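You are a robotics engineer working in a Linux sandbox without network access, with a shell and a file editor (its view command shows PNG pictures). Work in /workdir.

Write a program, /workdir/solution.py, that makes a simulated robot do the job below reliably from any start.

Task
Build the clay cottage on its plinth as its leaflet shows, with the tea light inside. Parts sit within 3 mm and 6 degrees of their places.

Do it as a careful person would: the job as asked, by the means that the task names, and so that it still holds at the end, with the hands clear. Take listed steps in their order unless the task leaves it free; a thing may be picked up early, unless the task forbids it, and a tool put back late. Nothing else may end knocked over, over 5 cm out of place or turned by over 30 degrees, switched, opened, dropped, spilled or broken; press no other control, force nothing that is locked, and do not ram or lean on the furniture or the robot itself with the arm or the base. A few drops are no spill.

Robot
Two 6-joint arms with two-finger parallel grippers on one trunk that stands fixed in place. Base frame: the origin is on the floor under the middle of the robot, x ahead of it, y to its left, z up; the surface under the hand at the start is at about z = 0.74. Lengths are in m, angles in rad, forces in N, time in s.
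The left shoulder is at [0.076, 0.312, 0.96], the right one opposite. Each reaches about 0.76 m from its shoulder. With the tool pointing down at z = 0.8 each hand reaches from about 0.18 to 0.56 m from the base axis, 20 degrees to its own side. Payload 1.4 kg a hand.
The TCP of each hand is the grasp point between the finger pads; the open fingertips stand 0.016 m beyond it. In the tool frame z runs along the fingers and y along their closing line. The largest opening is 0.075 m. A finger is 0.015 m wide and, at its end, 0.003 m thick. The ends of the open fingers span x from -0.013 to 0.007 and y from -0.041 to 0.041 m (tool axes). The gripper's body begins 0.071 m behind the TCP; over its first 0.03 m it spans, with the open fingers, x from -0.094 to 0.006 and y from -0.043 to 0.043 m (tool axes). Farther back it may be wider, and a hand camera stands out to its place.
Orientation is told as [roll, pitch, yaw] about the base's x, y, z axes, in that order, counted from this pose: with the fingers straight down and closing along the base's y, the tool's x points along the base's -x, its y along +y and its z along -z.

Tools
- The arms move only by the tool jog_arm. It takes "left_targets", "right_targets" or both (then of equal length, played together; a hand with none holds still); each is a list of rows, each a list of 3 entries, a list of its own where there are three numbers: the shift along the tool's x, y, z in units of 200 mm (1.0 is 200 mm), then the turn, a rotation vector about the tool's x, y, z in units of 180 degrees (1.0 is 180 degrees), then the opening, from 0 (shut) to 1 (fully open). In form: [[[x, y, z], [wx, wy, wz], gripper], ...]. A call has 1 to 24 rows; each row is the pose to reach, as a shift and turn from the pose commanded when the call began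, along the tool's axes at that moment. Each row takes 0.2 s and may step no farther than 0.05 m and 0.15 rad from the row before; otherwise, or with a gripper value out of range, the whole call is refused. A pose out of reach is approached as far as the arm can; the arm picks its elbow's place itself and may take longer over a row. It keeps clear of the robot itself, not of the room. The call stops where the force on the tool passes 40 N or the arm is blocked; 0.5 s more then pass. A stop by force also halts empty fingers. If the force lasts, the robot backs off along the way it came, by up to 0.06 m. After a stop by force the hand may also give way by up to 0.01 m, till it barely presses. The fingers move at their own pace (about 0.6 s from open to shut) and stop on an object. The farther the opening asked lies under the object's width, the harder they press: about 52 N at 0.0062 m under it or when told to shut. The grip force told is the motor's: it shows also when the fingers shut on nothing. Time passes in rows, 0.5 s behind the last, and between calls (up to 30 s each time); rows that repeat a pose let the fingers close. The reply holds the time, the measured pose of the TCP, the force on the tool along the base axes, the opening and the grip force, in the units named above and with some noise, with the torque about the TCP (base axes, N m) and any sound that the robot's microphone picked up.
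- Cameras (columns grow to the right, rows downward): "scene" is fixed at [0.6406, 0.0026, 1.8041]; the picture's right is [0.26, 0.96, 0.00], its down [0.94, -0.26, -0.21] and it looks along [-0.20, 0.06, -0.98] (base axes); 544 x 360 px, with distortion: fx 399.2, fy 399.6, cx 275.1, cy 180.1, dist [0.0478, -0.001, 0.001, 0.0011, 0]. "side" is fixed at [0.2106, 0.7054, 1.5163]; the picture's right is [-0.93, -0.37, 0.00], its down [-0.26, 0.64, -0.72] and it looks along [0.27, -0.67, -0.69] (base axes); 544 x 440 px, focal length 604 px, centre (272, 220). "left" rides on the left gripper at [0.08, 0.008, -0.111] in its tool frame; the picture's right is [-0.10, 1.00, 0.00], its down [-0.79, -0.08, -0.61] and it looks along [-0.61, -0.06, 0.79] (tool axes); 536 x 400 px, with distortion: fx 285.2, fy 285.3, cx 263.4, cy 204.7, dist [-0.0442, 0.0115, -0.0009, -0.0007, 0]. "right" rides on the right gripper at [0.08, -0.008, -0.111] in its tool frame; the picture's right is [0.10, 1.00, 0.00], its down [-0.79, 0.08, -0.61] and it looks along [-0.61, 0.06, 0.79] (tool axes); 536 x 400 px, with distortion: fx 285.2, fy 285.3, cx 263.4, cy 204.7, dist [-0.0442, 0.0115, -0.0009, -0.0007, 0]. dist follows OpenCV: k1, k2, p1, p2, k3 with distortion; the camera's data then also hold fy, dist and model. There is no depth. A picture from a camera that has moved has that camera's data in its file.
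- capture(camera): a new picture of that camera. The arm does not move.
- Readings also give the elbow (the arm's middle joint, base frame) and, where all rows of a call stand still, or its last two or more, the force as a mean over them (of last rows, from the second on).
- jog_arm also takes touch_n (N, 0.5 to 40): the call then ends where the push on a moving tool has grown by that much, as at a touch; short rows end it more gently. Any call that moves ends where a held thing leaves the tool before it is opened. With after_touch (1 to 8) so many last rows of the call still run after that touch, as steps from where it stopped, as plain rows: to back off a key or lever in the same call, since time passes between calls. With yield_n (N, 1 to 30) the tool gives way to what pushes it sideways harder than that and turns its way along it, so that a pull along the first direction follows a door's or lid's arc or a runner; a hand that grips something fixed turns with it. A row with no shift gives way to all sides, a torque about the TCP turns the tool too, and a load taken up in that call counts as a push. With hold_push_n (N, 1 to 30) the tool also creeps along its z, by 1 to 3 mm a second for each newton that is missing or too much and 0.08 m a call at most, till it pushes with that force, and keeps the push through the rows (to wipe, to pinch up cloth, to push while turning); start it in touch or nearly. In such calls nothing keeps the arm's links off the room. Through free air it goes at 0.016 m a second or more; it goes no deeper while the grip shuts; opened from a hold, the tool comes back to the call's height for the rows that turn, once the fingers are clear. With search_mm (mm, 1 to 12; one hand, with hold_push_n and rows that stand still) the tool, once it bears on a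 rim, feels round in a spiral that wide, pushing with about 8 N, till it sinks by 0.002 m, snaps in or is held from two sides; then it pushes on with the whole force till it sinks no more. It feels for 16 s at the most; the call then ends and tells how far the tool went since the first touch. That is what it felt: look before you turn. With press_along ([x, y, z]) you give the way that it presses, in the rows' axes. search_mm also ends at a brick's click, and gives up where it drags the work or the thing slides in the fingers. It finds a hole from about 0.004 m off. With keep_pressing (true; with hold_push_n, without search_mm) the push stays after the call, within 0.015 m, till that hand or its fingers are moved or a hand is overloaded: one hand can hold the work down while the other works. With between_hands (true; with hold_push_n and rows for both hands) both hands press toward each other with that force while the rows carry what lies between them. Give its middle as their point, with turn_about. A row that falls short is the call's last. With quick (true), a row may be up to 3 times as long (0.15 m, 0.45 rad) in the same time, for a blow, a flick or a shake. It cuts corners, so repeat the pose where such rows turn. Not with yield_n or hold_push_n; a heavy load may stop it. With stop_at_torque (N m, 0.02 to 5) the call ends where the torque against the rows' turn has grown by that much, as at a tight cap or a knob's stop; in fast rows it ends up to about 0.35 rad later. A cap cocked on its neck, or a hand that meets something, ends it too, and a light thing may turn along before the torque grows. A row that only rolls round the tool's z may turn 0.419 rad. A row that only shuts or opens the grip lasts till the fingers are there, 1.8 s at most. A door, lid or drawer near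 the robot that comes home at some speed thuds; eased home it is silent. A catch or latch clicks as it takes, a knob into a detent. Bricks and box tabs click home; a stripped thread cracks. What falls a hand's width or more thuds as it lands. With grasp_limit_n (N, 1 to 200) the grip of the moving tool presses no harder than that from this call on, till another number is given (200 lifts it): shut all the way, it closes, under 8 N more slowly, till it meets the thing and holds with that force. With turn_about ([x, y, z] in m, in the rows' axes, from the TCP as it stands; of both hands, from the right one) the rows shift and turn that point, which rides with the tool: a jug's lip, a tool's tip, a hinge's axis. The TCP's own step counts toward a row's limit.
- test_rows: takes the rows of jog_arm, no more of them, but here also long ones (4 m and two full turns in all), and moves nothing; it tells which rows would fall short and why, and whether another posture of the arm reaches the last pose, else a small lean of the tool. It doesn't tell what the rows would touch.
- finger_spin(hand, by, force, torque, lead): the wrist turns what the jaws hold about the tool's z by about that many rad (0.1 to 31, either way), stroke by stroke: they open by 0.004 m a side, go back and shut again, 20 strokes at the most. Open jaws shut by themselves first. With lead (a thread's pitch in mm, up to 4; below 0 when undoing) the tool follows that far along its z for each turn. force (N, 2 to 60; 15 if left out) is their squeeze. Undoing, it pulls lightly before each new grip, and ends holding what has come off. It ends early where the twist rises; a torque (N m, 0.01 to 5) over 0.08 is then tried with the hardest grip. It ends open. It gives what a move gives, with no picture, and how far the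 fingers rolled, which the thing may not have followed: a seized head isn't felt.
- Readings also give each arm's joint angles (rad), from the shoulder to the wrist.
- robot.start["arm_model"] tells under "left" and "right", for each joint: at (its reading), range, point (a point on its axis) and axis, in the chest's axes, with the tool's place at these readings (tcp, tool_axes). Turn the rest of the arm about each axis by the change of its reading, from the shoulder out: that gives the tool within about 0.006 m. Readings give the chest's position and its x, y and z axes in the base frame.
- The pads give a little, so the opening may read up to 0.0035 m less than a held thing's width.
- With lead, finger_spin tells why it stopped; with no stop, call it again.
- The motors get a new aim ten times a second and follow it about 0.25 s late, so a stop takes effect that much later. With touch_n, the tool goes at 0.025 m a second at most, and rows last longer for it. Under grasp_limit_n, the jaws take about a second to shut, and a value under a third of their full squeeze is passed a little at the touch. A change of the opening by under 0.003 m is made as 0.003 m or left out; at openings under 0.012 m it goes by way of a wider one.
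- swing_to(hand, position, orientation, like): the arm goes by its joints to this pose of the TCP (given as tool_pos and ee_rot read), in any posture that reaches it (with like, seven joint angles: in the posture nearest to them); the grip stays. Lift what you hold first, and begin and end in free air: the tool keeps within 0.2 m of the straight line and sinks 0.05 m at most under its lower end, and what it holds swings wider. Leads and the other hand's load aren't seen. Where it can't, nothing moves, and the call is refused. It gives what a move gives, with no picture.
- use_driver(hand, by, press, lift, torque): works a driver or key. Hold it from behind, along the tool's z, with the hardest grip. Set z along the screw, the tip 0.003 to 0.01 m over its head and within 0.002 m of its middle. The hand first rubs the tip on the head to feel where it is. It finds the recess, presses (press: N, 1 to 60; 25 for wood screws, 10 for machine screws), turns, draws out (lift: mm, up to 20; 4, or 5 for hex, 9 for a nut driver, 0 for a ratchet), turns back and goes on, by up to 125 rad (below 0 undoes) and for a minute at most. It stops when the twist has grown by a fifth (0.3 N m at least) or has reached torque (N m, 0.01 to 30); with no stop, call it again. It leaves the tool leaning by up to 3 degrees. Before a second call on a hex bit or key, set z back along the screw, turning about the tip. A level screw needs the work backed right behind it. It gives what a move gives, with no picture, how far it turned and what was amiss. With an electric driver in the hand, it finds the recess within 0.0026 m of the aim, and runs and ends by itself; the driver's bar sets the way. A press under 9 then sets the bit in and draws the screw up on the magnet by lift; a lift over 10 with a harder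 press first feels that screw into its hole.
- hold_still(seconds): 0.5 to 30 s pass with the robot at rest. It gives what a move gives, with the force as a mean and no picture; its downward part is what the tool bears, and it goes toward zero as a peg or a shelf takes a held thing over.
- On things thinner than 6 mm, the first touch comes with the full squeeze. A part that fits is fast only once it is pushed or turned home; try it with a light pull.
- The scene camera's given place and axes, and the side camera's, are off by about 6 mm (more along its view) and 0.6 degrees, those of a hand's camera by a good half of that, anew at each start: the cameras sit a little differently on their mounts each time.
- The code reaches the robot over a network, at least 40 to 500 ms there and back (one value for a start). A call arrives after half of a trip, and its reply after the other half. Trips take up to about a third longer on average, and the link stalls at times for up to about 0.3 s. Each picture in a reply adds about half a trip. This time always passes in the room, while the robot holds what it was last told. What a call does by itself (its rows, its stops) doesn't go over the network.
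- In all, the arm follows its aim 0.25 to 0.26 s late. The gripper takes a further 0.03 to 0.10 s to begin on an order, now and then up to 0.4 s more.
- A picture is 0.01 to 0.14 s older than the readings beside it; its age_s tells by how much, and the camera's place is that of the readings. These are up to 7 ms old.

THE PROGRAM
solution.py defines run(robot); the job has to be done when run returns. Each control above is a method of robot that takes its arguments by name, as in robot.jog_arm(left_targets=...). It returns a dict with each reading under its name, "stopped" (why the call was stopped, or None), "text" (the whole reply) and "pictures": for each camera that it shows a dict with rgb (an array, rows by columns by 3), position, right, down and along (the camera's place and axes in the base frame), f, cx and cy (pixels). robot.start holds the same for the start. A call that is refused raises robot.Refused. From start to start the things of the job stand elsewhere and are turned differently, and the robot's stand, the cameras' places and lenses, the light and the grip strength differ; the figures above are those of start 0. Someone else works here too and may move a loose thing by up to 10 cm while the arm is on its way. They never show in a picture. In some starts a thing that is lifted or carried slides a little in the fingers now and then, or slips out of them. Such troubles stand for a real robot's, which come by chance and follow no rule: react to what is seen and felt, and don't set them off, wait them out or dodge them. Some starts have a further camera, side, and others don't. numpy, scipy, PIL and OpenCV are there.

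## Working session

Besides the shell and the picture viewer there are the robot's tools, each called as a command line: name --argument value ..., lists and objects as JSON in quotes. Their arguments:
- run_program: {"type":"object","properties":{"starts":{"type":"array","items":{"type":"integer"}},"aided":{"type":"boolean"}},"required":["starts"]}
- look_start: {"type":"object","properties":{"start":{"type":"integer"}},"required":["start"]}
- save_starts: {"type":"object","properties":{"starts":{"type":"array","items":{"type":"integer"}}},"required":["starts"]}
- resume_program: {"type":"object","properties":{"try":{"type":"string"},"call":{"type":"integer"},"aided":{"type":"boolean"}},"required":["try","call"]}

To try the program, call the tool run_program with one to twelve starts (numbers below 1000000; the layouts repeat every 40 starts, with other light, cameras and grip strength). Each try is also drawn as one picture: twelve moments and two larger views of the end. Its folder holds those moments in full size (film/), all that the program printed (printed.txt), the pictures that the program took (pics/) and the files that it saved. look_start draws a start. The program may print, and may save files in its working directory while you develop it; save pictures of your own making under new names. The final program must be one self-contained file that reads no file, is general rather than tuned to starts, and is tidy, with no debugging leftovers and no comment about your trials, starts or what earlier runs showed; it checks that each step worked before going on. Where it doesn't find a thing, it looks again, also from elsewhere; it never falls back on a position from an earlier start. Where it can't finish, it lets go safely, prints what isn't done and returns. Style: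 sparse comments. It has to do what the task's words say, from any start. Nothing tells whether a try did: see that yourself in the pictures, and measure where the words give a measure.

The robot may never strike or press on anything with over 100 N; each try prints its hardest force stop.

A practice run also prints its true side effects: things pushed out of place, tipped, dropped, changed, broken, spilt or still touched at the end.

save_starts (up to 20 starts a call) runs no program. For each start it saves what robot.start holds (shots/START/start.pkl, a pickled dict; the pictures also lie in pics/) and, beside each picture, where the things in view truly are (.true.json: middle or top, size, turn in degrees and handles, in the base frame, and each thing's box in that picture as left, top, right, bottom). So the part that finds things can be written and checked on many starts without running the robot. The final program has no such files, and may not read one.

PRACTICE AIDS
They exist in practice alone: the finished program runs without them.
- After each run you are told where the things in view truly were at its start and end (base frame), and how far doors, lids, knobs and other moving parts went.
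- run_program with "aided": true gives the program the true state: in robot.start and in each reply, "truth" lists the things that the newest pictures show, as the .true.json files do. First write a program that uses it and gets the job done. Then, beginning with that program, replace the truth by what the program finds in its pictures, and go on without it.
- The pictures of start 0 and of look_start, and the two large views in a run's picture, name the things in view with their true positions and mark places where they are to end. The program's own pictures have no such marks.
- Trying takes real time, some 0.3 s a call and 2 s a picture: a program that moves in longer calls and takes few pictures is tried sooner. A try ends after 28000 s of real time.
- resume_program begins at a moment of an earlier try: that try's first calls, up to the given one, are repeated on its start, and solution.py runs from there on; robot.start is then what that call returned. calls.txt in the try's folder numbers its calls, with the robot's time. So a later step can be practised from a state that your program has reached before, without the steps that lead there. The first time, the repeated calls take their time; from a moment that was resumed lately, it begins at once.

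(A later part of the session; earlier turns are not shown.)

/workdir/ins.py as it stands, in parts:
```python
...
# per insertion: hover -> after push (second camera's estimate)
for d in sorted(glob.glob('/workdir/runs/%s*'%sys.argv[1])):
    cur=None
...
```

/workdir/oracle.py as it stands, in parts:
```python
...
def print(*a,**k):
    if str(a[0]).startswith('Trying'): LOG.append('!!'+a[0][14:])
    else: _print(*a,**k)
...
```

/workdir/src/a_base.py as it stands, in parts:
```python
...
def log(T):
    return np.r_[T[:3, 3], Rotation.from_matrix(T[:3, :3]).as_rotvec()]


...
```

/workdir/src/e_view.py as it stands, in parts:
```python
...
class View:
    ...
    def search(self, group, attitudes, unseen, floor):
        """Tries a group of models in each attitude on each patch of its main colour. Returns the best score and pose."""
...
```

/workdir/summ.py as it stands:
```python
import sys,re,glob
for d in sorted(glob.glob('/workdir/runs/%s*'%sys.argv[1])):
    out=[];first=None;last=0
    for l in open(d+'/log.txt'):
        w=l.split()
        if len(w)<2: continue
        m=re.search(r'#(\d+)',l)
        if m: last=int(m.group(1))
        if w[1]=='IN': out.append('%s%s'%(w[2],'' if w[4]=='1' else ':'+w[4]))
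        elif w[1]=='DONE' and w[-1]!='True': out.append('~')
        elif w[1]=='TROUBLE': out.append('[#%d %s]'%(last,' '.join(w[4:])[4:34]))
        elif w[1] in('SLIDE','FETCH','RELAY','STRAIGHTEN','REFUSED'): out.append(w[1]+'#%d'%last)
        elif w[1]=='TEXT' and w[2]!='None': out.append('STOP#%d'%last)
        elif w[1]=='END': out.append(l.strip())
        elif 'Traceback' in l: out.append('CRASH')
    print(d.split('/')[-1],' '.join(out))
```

run_program --starts '[3,5,6,7,9,28]' --aided true

```text
start 3: the program ran to its end; ended at 1080 s after 453 calls; force stops 0; side effects: none; picture: runs/022_start3/film.png
truly, at the start (base frame, m): cottage plinth middle [0.574, 0.017, 0.747], turned -80.0 degrees; doorway gable middle [0.591, 0.32, 0.789], turned -88.0 degrees; window gable middle [0.594, 0.215, 0.789], turned -88.0 degrees; side wall middle [0.536, 0.318, 0.773], turned -88.0 degrees; side wall middle [0.539, 0.214, 0.773], turned -88.0 degrees; clay door middle [0.484, 0.212, 0.768], turned -88.0 degrees; clay fence middle [0.481, 0.316, 0.763], turned -88.0 degrees; roof half middle [0.587, -0.153, 0.752], turned 70.0 degrees; roof half middle [0.676, -0.295, 0.752], turned 92.0 degrees; roof ridge middle [0.47, -0.158, 0.756], turned -94.0 degrees; chimney middle [0.467, -0.205, 0.763], turned -94.0 degrees; poplar tree middle [0.463, -0.25, 0.78], turned -94.0 degrees; round tree middle [0.46, -0.295, 0.766], turned -94.0 degrees; battery tea light middle [0.447, 0.014, 0.758], turned -73.0 degrees; clock movement middle [0.442, -0.511, 0.774], turned -98.0 degrees; peg board middle [0.465, -0.225, 0.747], turned -94.0 degrees
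truly, at the end (base frame, m): cottage plinth middle [0.401, 0.007, 0.747], turned -41.0 degrees; doorway gable middle [0.388, -0.009, 0.789], turned 139.0 degrees; window gable middle [0.431, 0.04, 0.789], turned -41.0 degrees; side wall middle [0.499, 0.324, 0.782], turned -89.0 degrees; side wall middle [0.524, 0.218, 0.773], turned -85.0 degrees; clay door middle [0.469, 0.214, 0.768], turned -85.0 degrees; clay fence middle [0.461, 0.318, 0.763], turned -86.0 degrees; roof half middle [0.587, -0.153, 0.752], turned 70.0 degrees; roof half middle [0.676, -0.295, 0.752], turned 92.0 degrees; roof ridge middle [0.47, -0.158, 0.756], turned -94.0 degrees; chimney middle [0.467, -0.205, 0.763], turned -94.0 degrees; poplar tree middle [0.463, -0.25, 0.78], turned -94.0 degrees; round tree middle [0.46, -0.295, 0.766], turned -94.0 degrees; battery tea light middle [0.409, 0.016, 0.767], turned 127.0 degrees; clock movement middle [0.442, -0.511, 0.774], turned -98.0 degrees; clock case middle [0.549, -0.68, 0.755], turned -90.0 degrees
Trying again: the wall is not where it was.
Trying again: the wall is not where it was.
Trying again: the wall is not where it was.
Trying again: the wall is nowhere to be seen.
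Trying again: the wall is nowhere to be seen.
Trying again: the wall is nowhere to be seen.
Trying again: the wall is nowhere to be seen.
Trying again: the wall is nowhere to be seen.
Trying again: the wall is nowhere to be seen.
Not in place: wall 1, wall 2, fence, door, roof 1, roof 2, ridge, chimney, poplar, round tree.

start 5: the program ran to its end; ended at 1849 s after 961 calls; force stops 0; side effects: none; picture: runs/022_start5/film.png
truly, at the start (base frame, m): cottage plinth middle [0.508, -0.039, 0.747], turned 23.0 degrees; doorway gable middle [0.584, 0.268, 0.789], turned -88.0 degrees; window gable middle [0.587, 0.164, 0.789], turned -88.0 degrees; side wall middle [0.529, 0.266, 0.773], turned -88.0 degrees; side wall middle [0.532, 0.162, 0.773], turned -88.0 degrees; clay door middle [0.477, 0.16, 0.768], turned -88.0 degrees; clay fence middle [0.474, 0.264, 0.763], turned -88.0 degrees; roof half middle [0.306, -0.136, 0.752], turned 12.0 degrees; roof half middle [0.679, -0.257, 0.752], turned 31.0 degrees; roof ridge middle [0.416, -0.22, 0.756], turned -55.0 degrees; chimney middle [0.443, -0.258, 0.763], turned -55.0 degrees; poplar tree middle [0.469, -0.295, 0.78], turned -55.0 degrees; round tree middle [0.494, -0.332, 0.766], turned -55.0 degrees; battery tea light middle [0.407, 0.149, 0.758], turned -32.0 degrees; peg board middle [0.454, -0.275, 0.747], turned -55.0 degrees; slotted board middle [0.53, 0.214, 0.747], turned -88.0 degrees
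truly, at the end (base frame, m): cottage plinth middle [0.39, 0.003, 0.747], turned -52.0 degrees; doorway gable middle [0.374, -0.01, 0.789], turned -52.0 degrees; window gable middle [0.426, 0.031, 0.789], turned -52.0 degrees; side wall middle [0.421, -0.017, 0.773], turned 38.0 degrees; side wall middle [0.38, 0.037, 0.773], turned -142.0 degrees; clay door middle [0.35, -0.009, 0.768], turned 39.0 degrees; clay fence middle [0.402, -0.073, 0.763], turned -52.0 degrees; roof half middle [0.383, 0.034, 0.822], turned 128.0 degrees; roof half middle [0.42, -0.011, 0.822], turned -52.0 degrees; roof ridge middle [0.406, 0.007, 0.838], turned -52.0 degrees; chimney middle [0.414, -0.003, 0.853], turned -106.0 degrees; poplar tree middle [0.369, 0.087, 0.782], turned -32.0 degrees; round tree middle [0.495, -0.332, 0.766], turned -55.0 degrees; battery tea light middle [0.401, 0.01, 0.767], turned -45.0 degrees; clock movement middle [0.392, -0.561, 0.774], turned -98.0 degrees; sunflower dial middle [0.539, -0.515, 0.749], turned -80.0 degrees
Trying again: the left hand came down on something.
Trying again: the roof is askew under other parts.
Trying again: the chimney is nowhere to be seen.
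Trying again: the ridge is not where it was.
Trying again: the chimney is nowhere to be seen.
Not in place: chimney, round tree.

start 6: the program ran to its end; ended at 703 s after 239 calls; force stops 0; side effects: none; picture: runs/022_start6/film.png
truly, at the start (base frame, m): cottage plinth middle [0.435, 0.06, 0.747], turned -85.0 degrees; doorway gable middle [0.486, 0.35, 0.789], turned -98.0 degrees; window gable middle [0.471, 0.247, 0.789], turned -98.0 degrees; side wall middle [0.432, 0.358, 0.773], turned -98.0 degrees; side wall middle [0.417, 0.255, 0.773], turned -98.0 degrees; clay door middle [0.362, 0.263, 0.768], turned -98.0 degrees; clay fence middle [0.377, 0.365, 0.763], turned -98.0 degrees; roof half middle [0.587, -0.118, 0.752], turned 7.0 degrees; roof half middle [0.473, -0.241, 0.752], turned -148.0 degrees; roof ridge middle [0.319, -0.121, 0.756], turned -82.0 degrees; chimney middle [0.325, -0.168, 0.763], turned -82.0 degrees; poplar tree middle [0.331, -0.213, 0.78], turned -82.0 degrees; round tree middle [0.338, -0.257, 0.766], turned -82.0 degrees; battery tea light middle [0.581, 0.144, 0.758], turned -19.0 degrees; slotted board middle [0.424, 0.306, 0.747], turned -98.0 degrees; peg board middle [0.328, -0.188, 0.747], turned -82.0 degrees
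truly, at the end (base frame, m): cottage plinth middle [0.435, 0.06, 0.747], turned -85.0 degrees; doorway gable middle [0.414, 0.057, 0.789], turned 95.0 degrees; window gable middle [0.479, 0.063, 0.789], turned 95.0 degrees; side wall middle [0.432, 0.358, 0.773], turned -98.0 degrees; side wall middle [0.417, 0.255, 0.773], turned -98.0 degrees; clay door middle [0.362, 0.263, 0.768], turned -98.0 degrees; clay fence middle [0.377, 0.365, 0.763], turned -98.0 degrees; roof half middle [0.587, -0.118, 0.752], turned 7.0 degrees; roof half middle [0.473, -0.241, 0.752], turned -148.0 degrees; roof ridge middle [0.319, -0.121, 0.756], turned -82.0 degrees; chimney middle [0.325, -0.168, 0.763], turned -82.0 degrees; poplar tree middle [0.331, -0.213, 0.78], turned -82.0 degrees; round tree middle [0.338, -0.257, 0.766], turned -82.0 degrees; battery tea light middle [0.447, 0.059, 0.767], turned -47.0 degrees; clock movement middle [0.342, -0.461, 0.774], turned -98.0 degrees; clock case middle [0.449, -0.63, 0.755], turned -90.0 degrees
Trying again: no grasp brings the wall to its place.
Trying again: no grasp brings the wall to its place.
Trying again: no grasp brings the wall to its place.
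Trying again: no grasp brings the wall to its place.
Trying again: no grasp brings the wall to its place.
Trying again: no grasp brings the wall to its place.
Trying again: no grasp brings the wall to its place.
Trying again: no grasp brings the wall to its place.
Trying again: no grasp brings the wall to its place.
Not in place: wall 1, wall 2, fence, door, roof 1, roof 2, ridge, chimney, poplar, round tree.

start 7: the program ran to its end; ended at 1768 s after 916 calls; force stops 0; side effects: none; picture: runs/022_start7/film.png
truly, at the start (base frame, m): cottage plinth middle [0.364, -0.052, 0.747], turned 166.0 degrees; doorway gable middle [0.584, 0.247, 0.789], turned -97.0 degrees; window gable middle [0.57, 0.143, 0.789], turned -97.0 degrees; side wall middle [0.529, 0.254, 0.773], turned -97.0 degrees; side wall middle [0.516, 0.151, 0.773], turned -97.0 degrees; clay door middle [0.461, 0.158, 0.768], turned -97.0 degrees; clay fence middle [0.475, 0.261, 0.763], turned -97.0 degrees; roof half middle [0.589, -0.071, 0.752], turned -55.0 degrees; roof half middle [0.337, -0.25, 0.752], turned 5.0 degrees; roof ridge middle [0.437, -0.229, 0.756], turned -81.0 degrees; chimney middle [0.444, -0.275, 0.763], turned -81.0 degrees; poplar tree middle [0.451, -0.32, 0.78], turned -81.0 degrees; round tree middle [0.458, -0.364, 0.766], turned -81.0 degrees; battery tea light middle [0.325, 0.187, 0.758], turned -88.0 degrees; peg board middle [0.447, -0.295, 0.747], turned -81.0 degrees; slotted board middle [0.522, 0.202, 0.747], turned -97.0 degrees
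truly, at the end (base frame, m): cottage plinth middle [0.364, -0.052, 0.747], turned 166.0 degrees; doorway gable middle [0.369, -0.032, 0.789], turned 166.0 degrees; window gable middle [0.352, -0.095, 0.789], turned -15.0 degrees; side wall middle [0.393, -0.071, 0.773], turned -105.0 degrees; side wall middle [0.328, -0.054, 0.773], turned -105.0 degrees; clay door middle [0.389, -0.018, 0.768], turned -104.0 degrees; clay fence middle [0.309, 0.001, 0.763], turned -14.0 degrees; roof half middle [0.333, -0.055, 0.822], turned 165.0 degrees; roof half middle [0.389, -0.07, 0.822], turned -15.0 degrees; roof ridge middle [0.36, -0.064, 0.836], turned -14.0 degrees; chimney middle [0.36, -0.064, 0.855], turned -55.0 degrees; poplar tree middle [0.432, -0.105, 0.782], turned 166.0 degrees; round tree middle [0.279, -0.058, 0.768], turned -175.0 degrees; battery tea light middle [0.361, -0.063, 0.767], turned -24.0 degrees; clock movement middle [0.392, -0.561, 0.774], turned -98.0 degrees; sunflower dial middle [0.539, -0.515, 0.749], turned -80.0 degrees
Trying again: the right hand came down on something.
Trying again: the roof is not where it was.
The cottage is built.

start 9: the program ran to its end; ended at 1787 s after 920 calls; force stops 0; side effects: none; picture: runs/022_start9/film.png
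truly, at the start (base frame, m): cottage plinth middle [0.537, 0.067, 0.747], turned -169.0 degrees; doorway gable middle [0.652, 0.326, 0.789], turned -102.0 degrees; window gable middle [0.631, 0.223, 0.789], turned -102.0 degrees; side wall middle [0.598, 0.336, 0.773], turned -102.0 degrees; side wall middle [0.577, 0.234, 0.773], turned -102.0 degrees; clay door middle [0.523, 0.245, 0.768], turned -102.0 degrees; clay fence middle [0.544, 0.347, 0.763], turned -102.0 degrees; roof half middle [0.672, -0.097, 0.752], turned 72.0 degrees; roof half middle [0.679, -0.21, 0.752], turned -81.0 degrees; roof ridge middle [0.441, -0.094, 0.756], turned -60.0 degrees; chimney middle [0.465, -0.134, 0.763], turned -60.0 degrees; poplar tree middle [0.487, -0.173, 0.78], turned -60.0 degrees; round tree middle [0.51, -0.212, 0.766], turned -60.0 degrees; battery tea light middle [0.445, 0.262, 0.758], turned -3.0 degrees; clock movement middle [0.442, -0.461, 0.774], turned -98.0 degrees; sunflower dial middle [0.589, -0.415, 0.749], turned -80.0 degrees
truly, at the end (base frame, m): cottage plinth middle [0.398, 0.073, 0.747], turned 167.0 degrees; doorway gable middle [0.402, 0.094, 0.789], turned 167.0 degrees; window gable middle [0.387, 0.03, 0.789], turned 167.0 degrees; side wall middle [0.427, 0.053, 0.773], turned 77.0 degrees; side wall middle [0.361, 0.069, 0.773], turned 77.0 degrees; clay door middle [0.422, 0.108, 0.768], turned -103.0 degrees; clay fence middle [0.341, 0.125, 0.763], turned 167.0 degrees; roof half middle [0.366, 0.069, 0.822], turned 167.0 degrees; roof half middle [0.423, 0.055, 0.822], turned -13.0 degrees; roof ridge middle [0.394, 0.061, 0.836], turned -13.0 degrees; chimney middle [0.394, 0.061, 0.855], turned -133.0 degrees; poplar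 tree middle [0.468, 0.023, 0.782], turned -153.0 degrees; round tree middle [0.313, 0.065, 0.768], turned -13.0 degrees; battery tea light middle [0.395, 0.062, 0.767], turned 165.0 degrees; clock movement middle [0.442, -0.461, 0.774], turned -98.0 degrees; clock case middle [0.549, -0.63, 0.755], turned -90.0 degrees
The cottage is built.

start 28: the program ran to its end; ended at 1398 s after 636 calls; force stops 0; side effects: none; picture: runs/022_start28/film.png
truly, at the start (base frame, m): cottage plinth middle [0.545, -0.058, 0.747], turned 1.0 degrees; doorway gable middle [0.641, 0.185, 0.789], turned -104.0 degrees; window gable middle [0.616, 0.083, 0.789], turned -104.0 degrees; side wall middle [0.588, 0.198, 0.773], turned -104.0 degrees; side wall middle [0.562, 0.097, 0.773], turned -104.0 degrees; clay door middle [0.509, 0.11, 0.768], turned -104.0 degrees; clay fence middle [0.534, 0.211, 0.763], turned -104.0 degrees; roof half middle [0.761, -0.376, 0.752], turned 126.0 degrees; roof half middle [0.544, -0.354, 0.752], turned 0.0 degrees; roof ridge middle [0.39, -0.209, 0.756], turned -73.0 degrees; chimney middle [0.403, -0.254, 0.763], turned -73.0 degrees; poplar tree middle [0.416, -0.297, 0.78], turned -73.0 degrees; round tree middle [0.429, -0.34, 0.766], turned -73.0 degrees; battery tea light middle [0.39, -0.027, 0.758], turned -22.0 degrees; clock movement middle [0.442, -0.611, 0.774], turned -98.0 degrees; peg board middle [0.409, -0.273, 0.747], turned -73.0 degrees
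truly, at the end (base frame, m): cottage plinth middle [0.4, -0.054, 0.747], turned -5.0 degrees; doorway gable middle [0.399, -0.075, 0.789], turned 175.0 degrees; window gable middle [0.405, -0.01, 0.789], turned -5.0 degrees; side wall middle [0.368, -0.039, 0.773], turned 85.0 degrees; side wall middle [0.435, -0.045, 0.773], turned -95.0 degrees; clay door middle [0.355, 0.074, 0.762], turned -5.0 degrees; clay fence middle [0.508, 0.22, 0.763], turned -98.0 degrees; roof half middle [0.761, -0.376, 0.752], turned 126.0 degrees; roof half middle [0.544, -0.354, 0.752], turned 0.0 degrees; roof ridge middle [0.39, -0.209, 0.756], turned -73.0 degrees; chimney middle [0.403, -0.254, 0.763], turned -73.0 degrees; poplar tree middle [0.416, -0.297, 0.78], turned -73.0 degrees; round tree middle [0.429, -0.34, 0.766], turned -73.0 degrees; battery tea light middle [0.401, -0.042, 0.767], turned 155.0 degrees; clock movement middle [0.442, -0.611, 0.774], turned -98.0 degrees; peg board middle [0.409, -0.273, 0.747], turned -73.0 degrees
Trying again: the tea light is not where it was.
Trying again: the tea light does not go into its place.
Trying again: the left hand came down on something.
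Trying again: the left hand came down on something.
Trying again: the left hand came down on something.
Trying again: the left hand came down on something.
Trying again: the left hand came down on something.
Trying again: the left hand came down on something.
Trying again: the left hand came down on something.
Not in place: fence, door, roof 1, roof 2, ridge, chimney, poplar, round tree.
```

```bash
cd /workdir; python3 summ.py 022 | cut -c1-900; grep -h FEEL runs/022_start{3,5,6,7}/log.txt | cut -c1-230
```

```text
022_start28 RELAY#15 [#18 tea light is not where it was] SLIDE#22 [#67 tea light does not go into its] RELAY#68 tea ~ tea SLIDE#98 gW gD w2 w2 w1 w1 SLIDE#178 [#191 left hand came down on somethi] [#195 left hand came down on somethi] [#199 left hand came down on somethi] [#203 left hand came down on somethi] [#207 left hand came down on somethi] [#211 left hand came down on somethi] [#215 left hand came down on somethi] RELAY#216 door ~ STRAIGHTEN#230 1398 END real 1843 cpu 473 ['fence', 'door', 'roof 1', 'roof 2', 'ridge', 'chimney', 'poplar', 'round tree']
022_start3 RELAY#15 tea ~ SLIDE#34 tea SLIDE#57 gD gW:2 [#103 wall is not where it was] [#107 wall is not where it was] [#111 wall is not where it was] [#123 wall is nowhere to be seen] [#131 wall is nowhere to be seen] [#139 wall is nowhere to be seen] [#147 wall is nowhere to be seen] [#155 wall is nowhere to be seen] [#163 wall is nowhere to be seen] 1080 END real 1134 cpu 228 ['wall 1', 'wall 2', 'fence', 'door', 'roof 1', 'roof 2', 'ridge', 'chimney', 'poplar', 'round tree']
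022_start5 SLIDE#15 tea SLIDE#38 [#46 left hand came down on somethi] gW gD w2 w2 w1 w1 door fen r1 r2 rid chi ~ STRAIGHTEN#245 chi ~ STRAIGHTEN#263 chi ~ STRAIGHTEN#281 chi ~ STRAIGHTEN#301 [#301 roof is askew under other part] STRAIGHTEN#304 chi ~ STRAIGHTEN#321 chi pop [#363 chimney is nowhere to be seen] STRAIGHTEN#366 [#368 ridge is not where it was] [#376 chimney is nowhere to be seen] 1849 END real 2246 cpu 483 ['chimney', 'round tree']
022_start6 tea gW gD RELAY#63 [#63 rasp brings the wall to its pl] RELAY#65 [#65 rasp brings the wall to its pl] RELAY#67 [#67 rasp brings the wall to its pl] RELAY#69 [#69 rasp brings the wall to its pl] RELAY#71 [#71 rasp brings the wall to its pl] RELAY#73 [#73 rasp brings the wall to its pl] RELAY#75 [#75 rasp brings the wall to its pl] RELAY#77 [#77 rasp brings the wall to its pl] RELAY#79 [#79 rasp brings the wall to its pl] 702 END real 756 cpu 196 ['wall 1', 'wall 2', 'fence', 'door', 'roof 1', 'roof 2', 'ridge', 'chimney', 'poplar', 'round tree']
022_start7 tea SLIDE#31 gW gD RELAY#74 w2 ~ w2 w2 w1:2 w1 door RELAY#152 fen ~ [#174 right hand came down on someth] fen r2:2 RELAY#218 r1 ~ [#239 roof is not where it was] r1 rid chi pop RELAY#324 rnd ~ rnd:2 1768 END real 2250 cpu 536 []
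022_start9 SLIDE#15 tea SLIDE#38 gW gD RELAY#79 w2 ~ w2 w2 w1 w1 SLIDE#139 door fen r2 RELAY#204 r1 ~ r1:2 rid ~ STRAIGHTEN#271 rid chi pop:2 rnd:4 1787 END real 2268 cpu 543 []
 195   FEEL tea (1, 1) (2.6 2.0 7.6 t-0.5 l0.2) (0.1 -0.2 0.3 t-0.0 l0.0) seen (0.1 0.4 0.7 t-0.1 l0.3) pl 0.7
 310   FEEL tea (1, 1) (-4.3 -2.3 6.5 t8.0 l0.0) (-4.4 -0.2 1.6 t8.0 l-0.2) (2.5 0.9 -0.1 t7.4 l-0.2) (2.6 1.5 0.8 t-0.0 l-0.2) seen (0.8 -0.7 0.7 t-0.4 l-0.1) pl 0.0
 465   FEEL gD (1, 1) (-1.3 -5.7 10.4 t4.6 l8.1) (-4.6 3.8 3.8 t5.2 l7.0) (-3.4 1.7 1.1 t5.0 l-0.3) (2.4 2.1 -0.5 t4.6 l-0.4) (-1.2 1.6 0.6 t0.1 l-0.2) seen (-0.2 -0.4 -0.3 t0.1 l-0.4) pl 0.0
 532   FEEL gW (1, 1) (-2.6 0.2 14.3 t4.7 l8.1) (-10.0 2.5 0.8 t6.4 l7.3) seen (-10.3 -0.9 0.8 t6.4 l8.0) pl 0.2
 549   FEEL gW (-1, 1) (-0.7 -1.4 12.5 t4.7 l8.0) (-0.5 1.5 2.9 t4.4 l7.4) (0.0 -1.3 -0.4 t4.4 l0.3) (0.9 -0.5 -0.8 t4.8 l0.2) (0.7 -1.5 -0.2 t-0.2 l0.3) seen (0.4 -0.1 0.2 t-0.3 l0.1) pl 0.0
 234   FEEL tea (-1, 1) (-2.3 0.5 6.4 t7.7 l-0.2) (-1.7 0.7 1.5 t7.7 l-0.1) (3.3 1.4 -0.0 t7.2 l-0.2) (0.7 0.6 1.2 t-0.1 l-0.2) seen (-0.2 -0.9 0.1 t-0.0 l0.2) pl 0.1
 416   FEEL gW (1, 1) (-2.0 -3.1 12.6 t4.8 l7.7) (-3.3 3.3 4.5 t5.1 l7.3) (-5.2 0.7 1.0 t5.3 l0.0) (1.9 -0.3 2.0 t5.0 l0.1) (1.0 1.8 0.6 t-0.4 l-0.3) seen (0.5 -0.3 0.1 t-0.5 l-0.2) pl 0.1
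 471   FEEL gD (-1, -1) (-1.6 -4.0 11.3 t5.0 l8.3) (-0.7 1.9 5.3 t4.9 l7.5) (-0.7 -0.5 0.3 t4.6 l-0.0) (2.9 -1.7 -0.7 t4.6 l0.2) (0.2 -1.1 0.8 t0.1 l0.0) seen (-0.4 -0.2 -0.7 t0.4 l0.2) pl 0.1
 518   FEEL w2 (1, 1) (-2.7 1.0 68.2 t8.2 l-0.3) (1.2 0.2 58.4 t8.0 l-0.0) (0.2 0.1 44.6 t0.1 l0.2) seen (-0.8 2.2 45.0 t1.0 l-0.0) pl 0.5
 539   FEEL w2 (1, 1) (0.4 -1.6 11.2 t0.3 l8.0) (0.1 2.0 2.2 t0.1 l8.1) (1.1 -0.9 -0.1 t-0.3 l0.3) (5.0 -2.4 0.8 t-0.9 l0.5) (-1.3 0.4 3.7 t0.4 l0.0) (1.2 -0.9 -0.9 t-0.2 l0.1) seen (-0.9 -0.2 -0.7 t0.4 l0.0) pl 0.8
 605   FEEL w1 (-1, 1) (-2.0 -1.8 68.2 t7.7 l0.3) (1.9 0.9 56.3 t7.6 l-0.1) (0.8 1.7 41.8 t0.2 l-0.4) seen (1.0 1.9 40.1 t-0.5 l-0.4) pl 0.1
 627   FEEL w1 (1, 1) (-0.0 -2.0 10.0 t-0.2 l7.8) (0.7 4.5 3.0 t-0.1 l7.1) (0.4 0.2 1.7 t0.1 l-0.2) (3.3 1.4 1.3 t-0.4 l-0.2) (-2.2 0.8 2.5 t0.5 l-0.2) (0.3 1.1 0.7 t0.1 l-0.3) seen (-0.8 0.8 -0.9 t0.7 l-0.4) pl 0.2
 723   FEEL door (-1, 1) (-3.3 -3.0 10.8 t8.8 l7.8) (-4.6 4.1 4.7 t8.9 l7.3) (-2.8 0.6 5.3 t8.8 l0.0) (3.1 -0.7 5.5 t7.8 l0.0) (0.0 0.4 0.8 t0.1 l-0.3) seen (0.3 0.2 -0.2 t0.4 l-0.2) pl 0.1
 795   FEEL fen (-1, -1) (-1.7 -4.3 10.0 t5.4 l7.9) (0.3 1.3 0.5 t5.3 l7.5) (-1.1 -0.6 0.2 t5.7 l0.1) (2.1 -1.1 -0.4 t5.6 l0.2) (-0.5 0.4 0.6 t-0.2 l-0.2) seen (-0.0 -0.3 0.2 t-0.9 l-0.1) pl 0.2
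 925   FEEL r1 (1, 1) (-4.6 0.5 5.0 t-0.6 l0.3) (-4.0 -0.4 0.0 t0.3 l0.2) seen (-5.8 0.3 -0.1 t1.3 l0.1) pl 0.0
 980   FEEL r2 (1, 1) (-5.7 1.8 6.8 t-0.0 l-0.0) (-0.8 -0.4 -0.1 t0.1 l0.2) seen (-0.9 0.6 0.2 t0.0 l0.2) pl 0.0
1112   FEEL rid (1, 1) (1.9 -0.3 10.9 t-0.1 l0.1) (0.3 -0.6 2.8 t0.1 l0.2) (-0.1 0.5 -0.2 t0.1 l0.0) seen (0.6 0.5 -0.1 t0.0 l-0.1) pl 0.6
1220   FEEL chi (1, 1) (-0.4 0.1 10.6 t-0.2 l-0.1) (0.7 -0.8 -0.1 t-0.3 l-0.0) (-0.1 -1.3 -0.6 t-0.0 l0.2) seen (-0.1 0.0 0.2 t-0.2 l-0.1) pl 0.1
1276   FEEL chi (1, 1) (-1.9 0.1 12.2 t0.1 l0.1) (0.4 -0.1 0.1 t0.0 l-0.1) (-0.6 -2.3 0.1 t-0.0 l0.0) seen (-0.5 -0.2 0.7 t0.0 l-0.4) pl 0.1
1339   FEEL chi (1, 1) (-0.7 0.3 11.6 t0.1 l-0.0) (-0.2 -0.2 3.1 t0.1 l0.0) (0.9 -0.2 -0.5 t-0.2 l0.2) seen (0.1 0.1 -0.2 t-0.1 l0.0) pl 0.1
1442   FEEL chi (1, 1) (-0.2 0.5 11.2 t0.1 l-0.1) (0.7 0.0 2.5 t0.0 l0.1) (0.8 -0.6 -0.4 t-0.0 l0.1) seen (-0.0 0.0 -0.2 t0.2 l0.0) pl 0.1
1529   FEEL chi (1, 1) (-0.1 -0.4 9.9 t-0.1 l0.1) (0.0 -0.4 1.7 t0.0 l0.0) (0.1 -1.7 -1.3 t-0.1 l0.4) seen (-0.2 0.1 -0.3 t0.5 l0.1) pl 0.1
1570   FEEL chi (1, 1) (0.6 0.5 8.9 t0.0 l-0.1) (-0.1 0.3 2.1 t-0.0 l0.1) (-0.0 -1.5 -0.2 t-0.3 l0.4) seen (0.0 0.1 0.2 t-0.2 l0.2) pl 0.0
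1630   FEEL pop (1, 1) (0.6 -0.4 11.3 t-0.4 l0.5) (-0.4 0.7 3.5 t0.1 l-0.3) (-0.9 0.3 3.0 t0.2 l-0.1) seen (1.5 0.3 2.7 t0.2 l-0.1) pl 0.2
 174   FEEL tea (1, 1) (-1.5 -0.9 8.0 t7.5 l0.1) (-3.3 -0.8 0.5 t8.3 l0.0) (0.8 0.1 0.7 t7.9 l0.1) (0.2 -0.4 1.0 t-0.1 l0.4) seen (1.5 -0.2 1.0 t-0.5 l0.6) pl 0.3
 238   FEEL gW (1, -1) (-2.2 -2.0 11.2 t4.9 l8.0) (-1.7 1.9 1.3 t4.6 l8.0) (-3.0 -0.2 1.6 t5.4 l0.3) (3.9 -0.5 0.6 t4.3 l0.3) (0.7 -1.3 -0.2 t-0.0 l0.4) seen (0.1 0.2 -0.3 t-0.3 l0.1) pl 0.2
 312   FEEL gD (1, 1) (-1.4 -2.6 11.1 t4.7 l7.6) (0.2 4.0 1.0 t4.6 l7.1) (-0.8 1.6 -0.1 t4.7 l-0.3) (2.8 1.3 -0.1 t4.3 l-0.1) (-0.0 2.0 -0.8 t0.1 l-0.2) seen (0.1 0.1 -0.1 t0.0 l-0.1) pl 0.0
 154   FEEL tea (1, 1) (-3.1 -0.6 6.8 t7.8 l-0.2) (-2.5 1.8 0.1 t7.7 l-0.1) (1.8 1.5 -0.7 t7.3 l-0.2) (0.5 1.6 0.3 t-0.0 l-0.6) seen (1.0 0.1 0.8 t-0.4 l-0.3) pl 0.2
 296   FEEL gW (-1, -1) (-5.9 -1.7 11.8 t5.1 l7.7) (0.1 2.3 3.1 t4.3 l7.5) (-0.1 -0.5 0.3 t4.6 l0.2) (3.8 -0.6 -1.1 t4.1 l0.2) (0.9 -0.4 -0.1 t-0.2 l0.4) seen (-0.1 -0.3 0.5 t-0.5 l0.4) pl 0.0
 358   FEEL gD (1, -1) (-2.6 -1.6 11.2 t4.6 l7.7) (-3.1 3.3 3.5 t4.9 l7.1) (-1.0 1.3 0.1 t4.7 l-0.3) (4.1 0.8 -0.4 t4.2 l-0.4) (1.4 1.5 -1.4 t-0.1 l-0.7) seen (-0.5 0.7 -0.8 t0.0 l-0.5) pl 0.1
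 432   FEEL w2 (1, 1) (0.2 0.6 7.9 t0.0 l-0.0) (1.0 -1.4 -1.1 t-0.1 l0.1) seen (2.9 -3.7 -1.5 t0.1 l0.2) pl 0.0
 486   FEEL w2 (1, 1) (-3.1 2.1 69.0 t7.8 l-0.4) (1.3 1.7 57.0 t7.9 l-0.2) (1.0 -0.1 45.8 t0.0 l-0.0) seen (-0.6 0.6 43.8 t1.2 l-0.1) pl 0.1
 506   FEEL w2 (1, -1) (-0.1 -1.3 13.1 t-0.2 l7.9) (-1.7 3.7 1.1 t0.4 l7.3) (-0.8 1.6 -1.0 t0.3 l-0.3) (3.6 1.7 2.1 t-0.5 l-0.2) (-1.4 0.2 2.4 t0.4 l0.2) (-0.3 1.9 -0.7 t0.2 l-0.2) seen (-0.5 0.3 -0.5 t0.1 l-0.2) pl 0.1
 555   FEEL w1 (-1, 1) (-2.1 1.0 66.4 t7.5 l-0.2) (-0.4 1.7 60.0 t7.9 l-0.4) seen (1.0 2.5 59.1 t6.9 l-0.3) pl 0.0
 567   FEEL w1 (1, 1) (-1.0 1.8 68.3 t7.6 l-0.2) (1.8 3.0 58.2 t8.0 l-0.1) (0.2 -0.7 44.0 t0.1 l0.3) seen (-0.6 0.7 42.3 t0.5 l0.2) pl 0.0
 592   FEEL w1 (1, 1) (0.0 -1.2 12.0 t0.0 l7.8) (-0.3 1.4 2.3 t0.2 l8.1) (-0.3 0.4 0.1 t-0.0 l0.7) (3.9 -1.1 0.9 t-0.6 l0.3) (-1.0 0.8 2.4 t0.1 l-0.1) (-0.4 -0.4 -0.5 t0.1 l0.3) seen (0.7 0.1 -0.5 t-0.2 l0.7) pl 0.1
 652   FEEL door (-1, 1) (-3.0 0.6 12.2 t8.5 l7.8) (-0.7 1.6 4.1 t8.2 l8.2) (-1.0 0.3 4.5 t8.5 l0.4) (3.5 -0.2 2.4 t7.9 l0.2) (2.5 -0.4 -0.8 t-0.1 l0.2) seen (0.9 0.0 -0.6 t0.2 l0.4) pl 0.0
 748   FEEL fen (1, 1) (1.1 -0.0 9.5 t0.2 l0.2) (0.5 -0.4 -1.1 t-0.3 l0.2) seen (1.1 0.3 -1.5 t0.4 l0.2) pl 0.0
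 920   FEEL fen (1, 1) (-2.0 -1.7 13.1 t6.0 l7.9) (-3.6 2.3 4.9 t6.3 l7.7) (-4.6 0.3 2.3 t6.4 l0.2) (0.2 -1.1 1.6 t5.9 l0.1) (-0.3 -1.4 -1.4 t0.5 l0.2) seen (-0.9 0.2 -1.2 t1.1 l-0.3) pl 0.0
 992   FEEL r2 (1, 1) (-3.3 1.0 5.2 t0.1 l0.2) (-1.4 -1.0 -0.8 t0.2 l0.1) seen (-2.7 1.6 0.1 t-0.2 l0.1) pl 0.0
1000   FEEL r2 (1, 1) (-6.4 1.7 6.2 t-0.0 l0.1) (-2.4 -0.4 -0.8 t0.3 l0.3) seen (-1.6 1.1 -0.1 t0.2 l0.1) pl 0.0
1045   FEEL r1 (1, 1) (-0.4 -0.4 6.0 t-0.0 l0.4) (-0.3 1.9 0.1 t-0.2 l-0.3) seen (-0.6 2.2 0.4 t-0.2 l-0.5) pl 0.0
1170   FEEL r1 (1, 1) (-5.6 -2.6 4.4 t-0.2 l-0.0) (-3.0 0.3 -0.4 t0.8 l0.0) seen (-3.2 -0.7 -0.3 t0.3 l0.1) pl 0.0
1279   FEEL rid (1, 1) (-0.1 1.4 12.4 t-0.1 l-0.0) (-0.3 0.0 3.0 t-0.1 l0.0) (-0.5 -0.0 -0.6 t0.2 l0.0) seen (0.2 0.3 0.9 t0.2 l-0.1) pl 0.1
1399   FEEL chi (1, 1) (0.4 0.2 8.5 t-0.2 l0.1) (0.1 -0.4 1.8 t-0.0 l-0.3) (-0.1 -2.0 -1.2 t0.0 l0.3) seen (-0.5 -1.2 -0.3 t0.1 l0.2) pl 0.0
1462   FEEL pop (1, 1) (0.8 -0.6 10.7 t-0.3 l-0.2) (1.1 0.4 7.5 t-0.1 l-0.1) (0.9 1.3 1.1 t-0.0 l-0.2) seen (0.7 0.3 2.1 t0.1 l-0.1) pl 0.0
1548   FEEL rnd (1, 1) (0.1 -2.0 6.6 t-0.2 l0.3) (-0.8 0.5 -1.4 t0.3 l0.2) seen (-2.7 0.8 -0.1 t0.6 l0.2) pl 0.0
1647   FEEL rnd (1, 1) (-2.0 0.4 15.3 t0.3 l-0.3) (-1.4 1.8 10.1 t0.5 l-0.8) seen (-0.8 1.7 10.0 t0.5 l-0.8) pl 0.0
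1663   FEEL rnd (1, 1) (-1.5 1.7 15.4 t0.4 l-1.0) (1.5 -0.4 3.8 t-0.3 l-0.1) (0.3 -0.2 2.2 t0.1 l-0.2) seen (0.4 -0.3 2.5 t0.0 l0.7) pl 0.0
```

```bash
cd /workdir && cat > lg.py <<'EOF'
# lg.py RUN from to : log lines between picture numbers, shortened
import sys,re,glob
d=glob.glob('/workdir/runs/'+sys.argv[1])[0];a,b=int(sys.argv[2]),int(sys.argv[3]);n=0
for l in open(d+'/log.txt'):
    m=re.search(r'#(\d+)',l)
    if m: n=int(m.group(1))
    if a<=n<=b: print(re.sub(r' +',' ',l.rstrip())[:int(sys.argv[4]) if len(sys.argv)>4 else 190])
EOF
python3 lg.py 022_start3 56 66; echo ...; python3 lg.py 022_start3 97 112; echo; python3 lg.py 022_start5 232 262
```

```text
 316 #56 R at[0.0 -0.3 0.1 0.3 0.0 -0.1] PL:888/0.94/1.00 tea:123/0.95/0.99
 316 #57 L at[0.4 -0.5 0.2 0.6 -0.1 -0.1] lag[-0.9 0.8 -3.9] PL:905/0.86/1.00 tea:135/0.91/0.99
 316 DONE tea light [0.4 -0.5 0.2 0.6 -0.1 -0.1] True
 316 SLIDE slotted board [534. 281.] -86 by [-31. 5.] 0
 342 GRASP wall 1 left cost 1.1 pitch 15 [531. 333. 745.] take [ 0. 0. 45.]
 354 #58 L to[-17.9 0.3 -70.1 1.3 0.3 -0.2] lag[ 0.8 -0.6 2.2] SB:143/0.93/1.00 w1:220/0.84/0.97
 356 #59 L to[-12.7 0.8 -44.5 0.3 0.0 -0.2] lag[ 1. -0.4 4.4] SB:145/0.93/1.00 w1:197/0.81/0.99
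 357 #60 L to[-7.0 -0.4 -22.5 -0.1 -0.0 -0.0] lag[1.7 1.5 4.2] SB:149/0.94/1.00 w1:200/0.79/0.98
 359 #61 L to[-1.2 -1.0 -0.6 0.3 0.0 -0.2] lag[2.1 2.4 4. ] SB:153/0.96/1.00 w1:177/0.79/0.99
 362 gripped 7.0 of 8.0
 366 release
 370 LOCATE slotted board True
 374 #62 L SB:318/0.85/1.00 w1:202/0.03/0.79 fen:274/0.46/1.00 MOVED SB[2.4 20.7 -0.1 -0.1 0.1 2.6]
 374 found slotted board [515. 285. 754.] -84
 404 #63 R PL:828/0.97/1.00 SB:133/0.88/1.00
 404 GRASP doorway gable left cost 0.3 pitch 7 [565. 343. 745.] take [ 0. 0. 68.]
 411 #64 L to[-5.1 -0.8 -48.2 0.2 0.3 0.4] lag[1.4 0.5 1.7] SB:181/0.87/1.00 gD:299/0.79/1.00 w1:199/0.00/0.02
 413 #65 L to[-5.6 0.3 -44.2 -0.0 0.2 -0.0] lag[-0.7 -1. -2.5] SB:189/0.91/1.00 gD:283/0.87/1.00 w1:199/0.00/0.03
 415 #66 L to[-3.1 1.0 -21.9 -0.1 0.2 -0.1] lag[-1.2 0. -3.2] SB:179/0.91/1.00 gD:228/0.78/1.00 w1:198/0.01/0.10
...
 535 #97 L at[0.5 -1.1 16.2 -8.0 -4.7 -0.0] lag[-0.6 1. -2.3] PL:351/0.85/1.00 gW:175/0.87/1.00
 549 #98 R at[-0.6 0.2 -0.4 -0.0 0.2 -0.1] PL:496/0.94/1.00 gW:254/0.84/0.99
 549 #99 L at[-0.4 -0.2 0.0 -0.1 0.3 -0.1] lag[1. 0.9 1.1] PL:312/0.77/1.00 gW:106/0.87/0.99
 549 FEEL gW (-1, 1) (-0.7 -1.4 12.5 t4.7 l8.0) (-0.5 1.5 2.9 t4.4 l7.4) (0.0 -1.3 -0.4 t4.4 l0.3) (0.9 -0.5 -0.8 t4.8 l0.2) (0.7 -1.5 -0.2 t-0.2 l0.3) seen (0.4 -0.1 0.2 t-0.3 l0.1) pl 0.0
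 549 IN gW 12 2
 549 release
 554 #100 R at[0.1 0.1 -0.1 0.2 0.0 -0.1] PL:499/0.95/1.00 gW:371/0.91/0.99
 554 #101 L at[0.3 -0.1 0.1 -0.0 0.0 -0.1] lag[0.2 0.3 0.1] PL:248/0.80/1.00 gW:161/0.86/1.00
 554 DONE window gable [0.3 -0.1 0.1 -0.0 0.0 -0.1] True
 572 #102 R PL:503/0.93/1.00 SB:561/0.93/1.00 w1:158/0.10/0.64
 572 GRASP wall 1 left cost 2.1 pitch 30 [510. 336. 745.] take [ 0. 0. 52.]
 580 #103 L to[-30.3 -2.3 -58.2 0.7 0.9 -0.6] lag[1.8 0.4 3.1] SB:208/0.97/1.00 w1:218/0.00/0.17
 580 TROUBLE in grasp the wall is not where it was
 596 LOCATE plinth True
 605 #104 R PL:526/0.95/1.00 w1:185/0.18/0.49
 605 found plinth [408. 17. 753.] -39
 605 LOCATE wall 1 True
 609 #105 L PL:249/0.86/1.00 SB:586/0.88/1.00 w1:212/0.58/0.93 MOVED w1[1.2 0.2 0.2 11.5 0.5 -1.5]
 609 found wall 1 [510. 335. 745.] -85
 624 #106 R PL:474/0.95/1.00 SB:547/0.91/1.00 w1:15/0.00/0.00
 624 GRASP wall 1 left cost 2.5 pitch 29 [510. 335. 745.] take [ 0. 0. 52.]
 627 #107 L to[-34.2 -8.3 -56.6 -9.2 -0.0 7.1] lag[0.9 0.7 2.9] PL:349/0.95/1.00 SB:378/0.95/1.00 w1:290/0.02/0.03 MOVED w1[-1.7 0.5 0.0 -10.9 -0.3 1.6]
 627 TROUBLE in grasp the wall is not where it was
 644 LOCATE plinth True
 652 #108 R PL:466/0.91/1.00 w1:181/0.19/0.56
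 652 found plinth [407. 17. 754.] -39
 652 LOCATE wall 1 True
 656 #109 L SB:492/0.83/1.00 w1:211/0.62/0.93 MOVED w1[1.9 -0.4 -0.1 10.7 0.5 -1.9]
 656 found wall 1 [510. 335. 745.] -85
 666 #110 R PL:576/0.97/1.00 SB:197/0.84/1.00
 666 GRASP wall 1 left cost 2.5 pitch 29 [510. 335. 745.] take [ 0. 0. 52.]
 670 #111 L to[-31.7 13.0 -56.5 -0.4 -0.2 0.4] lag[ 0.1 2.6 -1.8] PL:353/0.94/1.00 SB:390/0.95/1.00 w1:229/0.00/0.02
 670 TROUBLE in grasp the wall is not where it was
 685 LOCATE plinth True
 695 #112 R PL:424/0.90/1.00 w1:166/0.08/0.53
 695 found plinth [407. 17. 754.] -39
 695 LOCATE wall 1 True

1196 #232 R to[-3.5 -1.2 -21.6 0.3 -0.0 0.1] lag[3. 1. 3.5] PL:56/1.00/1.00 PB:150/1.00/1.00 chi:129/0.94/0.97
1197 #233 R to[0.1 -1.5 -0.0 0.2 0.1 0.1] lag[2.8 2. 3.4] PB:122/0.99/1.00 chi:120/0.96/0.98
1199 gripped 16.5 of 18.5
1202 #234 R lag[ 0.3 0.2 -3. ] PL:186/0.95/0.99 chi:78/0.95/0.99
1202 PLACE chimney in hand [-0.6 0.3 0.7 0.1 0.2 -0.0] pitch 7
1208 #235 L at[-0.8 0.9 41.3 0.2 0.1 -0.1] PL:389/0.95/1.00 chi:25/0.75/0.95
1208 #236 R at[-1.2 2.1 40.7 0.5 -0.1 -0.1] lag[2. 0.4 2.8] PL:189/0.88/0.99 chi:77/0.72/0.85 MOVED rid[1.7 1.3 -0.6 0.2 -2.4 0.0]
1212 #237 L at[-1.5 0.2 21.9 2.1 -1.2 0.0] PL:385/0.95/1.00 chi:15/0.81/1.00
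1212 #238 R at[-1.8 1.1 21.5 2.3 -1.3 0.0] lag[ 0.9 0.5 -0.6] PL:206/0.90/0.99 chi:77/0.67/0.83
1212 INSERT chimney 11
1215 #239 L at[-1.4 1.5 10.0 1.5 -0.7 -0.2] PL:387/0.95/1.00 chi:12/0.92/0.00
1215 #240 R at[-1.7 1.7 9.8 1.6 -0.8 -0.2] lag[ 0.6 1.1 -1.7] PL:210/0.90/1.00 chi:76/0.67/0.84
1220 #241 L at[-1.2 0.7 -0.7 1.3 -0.7 -0.3] PL:385/0.95/1.00
1220 #242 R at[-1.3 1.9 -0.5 1.5 -0.6 -0.3] lag[1. 0.6 1.6] PL:233/0.90/1.00 chi:71/0.69/0.82
1220 FEEL chi (1, 1) (-0.4 0.1 10.6 t-0.2 l-0.1) (0.7 -0.8 -0.1 t-0.3 l-0.0) (-0.1 -1.3 -0.6 t-0.0 l0.2) seen (-0.1 0.0 0.2 t-0.2 l-0.1) pl 0.1
1220 IN chi 11 1
1220 release
1225 #243 L at[-1.4 2.0 -0.7 1.3 0.0 -0.3] PL:387/0.94/1.00 chi:126/0.95/0.93
1225 #244 R at[-1.7 1.8 -0.8 0.5 0.4 -0.3] lag[1.6 0.1 0.9] PL:191/0.94/1.00 chi:98/0.90/0.96
1225 DONE chimney [-1.7 1.8 -0.8 0.5 0.4 -0.3] False
1225 LOCATE chimney True
1237 #245 R at[-1.8 1.8 -0.7 0.5 0.6 -0.3] PL:200/0.87/0.99 chi:101/0.93/0.94
1237 found chimney [411. 1. 837.] -114
1237 STRAIGHTEN chimney [-1.8 1.8 -0.7 0.5 0.6 -0.3]
1237 straightened False [-1.8 1.8 -0.7 0.5 0.6 -0.3]
1250 #246 L at[-1.8 1.8 -0.7 0.4 0.6 -0.3] PL:342/0.90/1.00 chi:129/0.78/0.90
1250 GRASP chimney right cost 0.7 pitch 8 [410. 0. 838.] take [ 1. -0. 32.]
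1254 #247 R at[-1.8 1.7 -0.7 0.3 0.7 -0.3] lag[1.1 0.9 2.4] PL:174/0.92/1.00 chi:103/0.92/0.95
1255 #248 R at[-1.9 1.7 -0.7 0.3 0.7 -0.3] lag[ 0.9 0.5 -0.5] PL:178/0.93/1.00 chi:104/0.93/0.94
1256 #249 R at[-1.9 1.7 -0.7 0.4 0.8 -0.3] lag[ 1.2 0.1 -1.5] PL:200/0.91/1.00 chi:109/0.91/0.96
1258 #250 R at[-2.0 1.7 -0.7 0.3 0.9 -0.3] lag[ 2.2 -1.1 -0.8] PL:210/0.90/0.99 chi:116/0.86/0.96
1259 #251 R at[-2.0 1.7 -0.7 0.3 1.0 -0.3] lag[ 2.1 -1.3 -1.8] PL:203/0.90/1.00 chi:114/0.90/0.95
1260 gripped 16.7 of 18.5
1262 #252 R at[-0.9 1.6 44.1 0.0 0.2 -0.2] lag[1.3 0.2 0.4] PL:179/0.93/1.00 chi:81/0.76/0.87
1262 PLACE chimney in hand [0.2 -0.2 -2.3 -0.4 -0.6 -0.0] pitch 7
1264 #253 L at[-0.6 0.5 37.7 1.1 -0.2 -0.1] PL:336/0.88/1.00 chi:42/0.77/0.99
1264 #254 R at[-0.8 1.0 37.5 1.1 -0.2 -0.1] lag[ 1.1 -0.2 -2.1] PL:186/0.91/1.00 chi:82/0.74/0.88
1268 #255 L at[-1.2 0.5 20.3 0.9 -0.2 -0.1] PL:336/0.89/1.00 chi:41/0.84/1.00
1268 #256 R at[-1.7 1.0 20.0 1.0 -0.2 -0.0] lag[ 0.9 0.6 -2.1] PL:197/0.92/1.00 chi:82/0.75/0.88
1268 INSERT chimney 11
1270 #257 L at[-2.8 1.8 11.4 1.1 0.1 -0.1] PL:337/0.88/1.00 chi:40/0.47/0.93
1270 #258 R at[-3.3 1.8 11.5 1.1 0.0 -0.0] lag[ 1.1 1.8 -0.6] PL:194/0.87/1.00 chi:82/0.76/0.87
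1276 #259 L at[-2.0 0.7 0.5 1.6 -0.2 0.0] PL:338/0.89/1.00 chi:33/0.88/0.95
1276 #260 R at[-1.8 1.7 -0.0 1.6 -0.0 0.1] lag[1.5 0.3 0.9] PL:207/0.90/1.00 chi:76/0.76/0.84
1276 FEEL chi (1, 1) (-1.9 0.1 12.2 t0.1 l0.1) (0.4 -0.1 0.1 t0.0 l-0.1) (-0.6 -2.3 0.1 t-0.0 l0.0) seen (-0.5 -0.2 0.7 t0.0 l-0.4) pl 0.1
1276 IN chi 11 1
1276 release
1281 #261 L at[-1.7 1.7 -0.6 1.3 0.1 0.1] PL:336/0.84/1.00 chi:132/0.89/0.95
1281 #262 R at[-1.8 1.7 -0.6 0.5 0.4 0.1] lag[ 1.1 0.5 -1.2] PL:179/0.90/1.00 chi:101/0.93/0.95
1281 DONE chimney [-1.8 1.7 -0.6 0.5 0.4 0.1] False
1281 LOCATE chimney True
```

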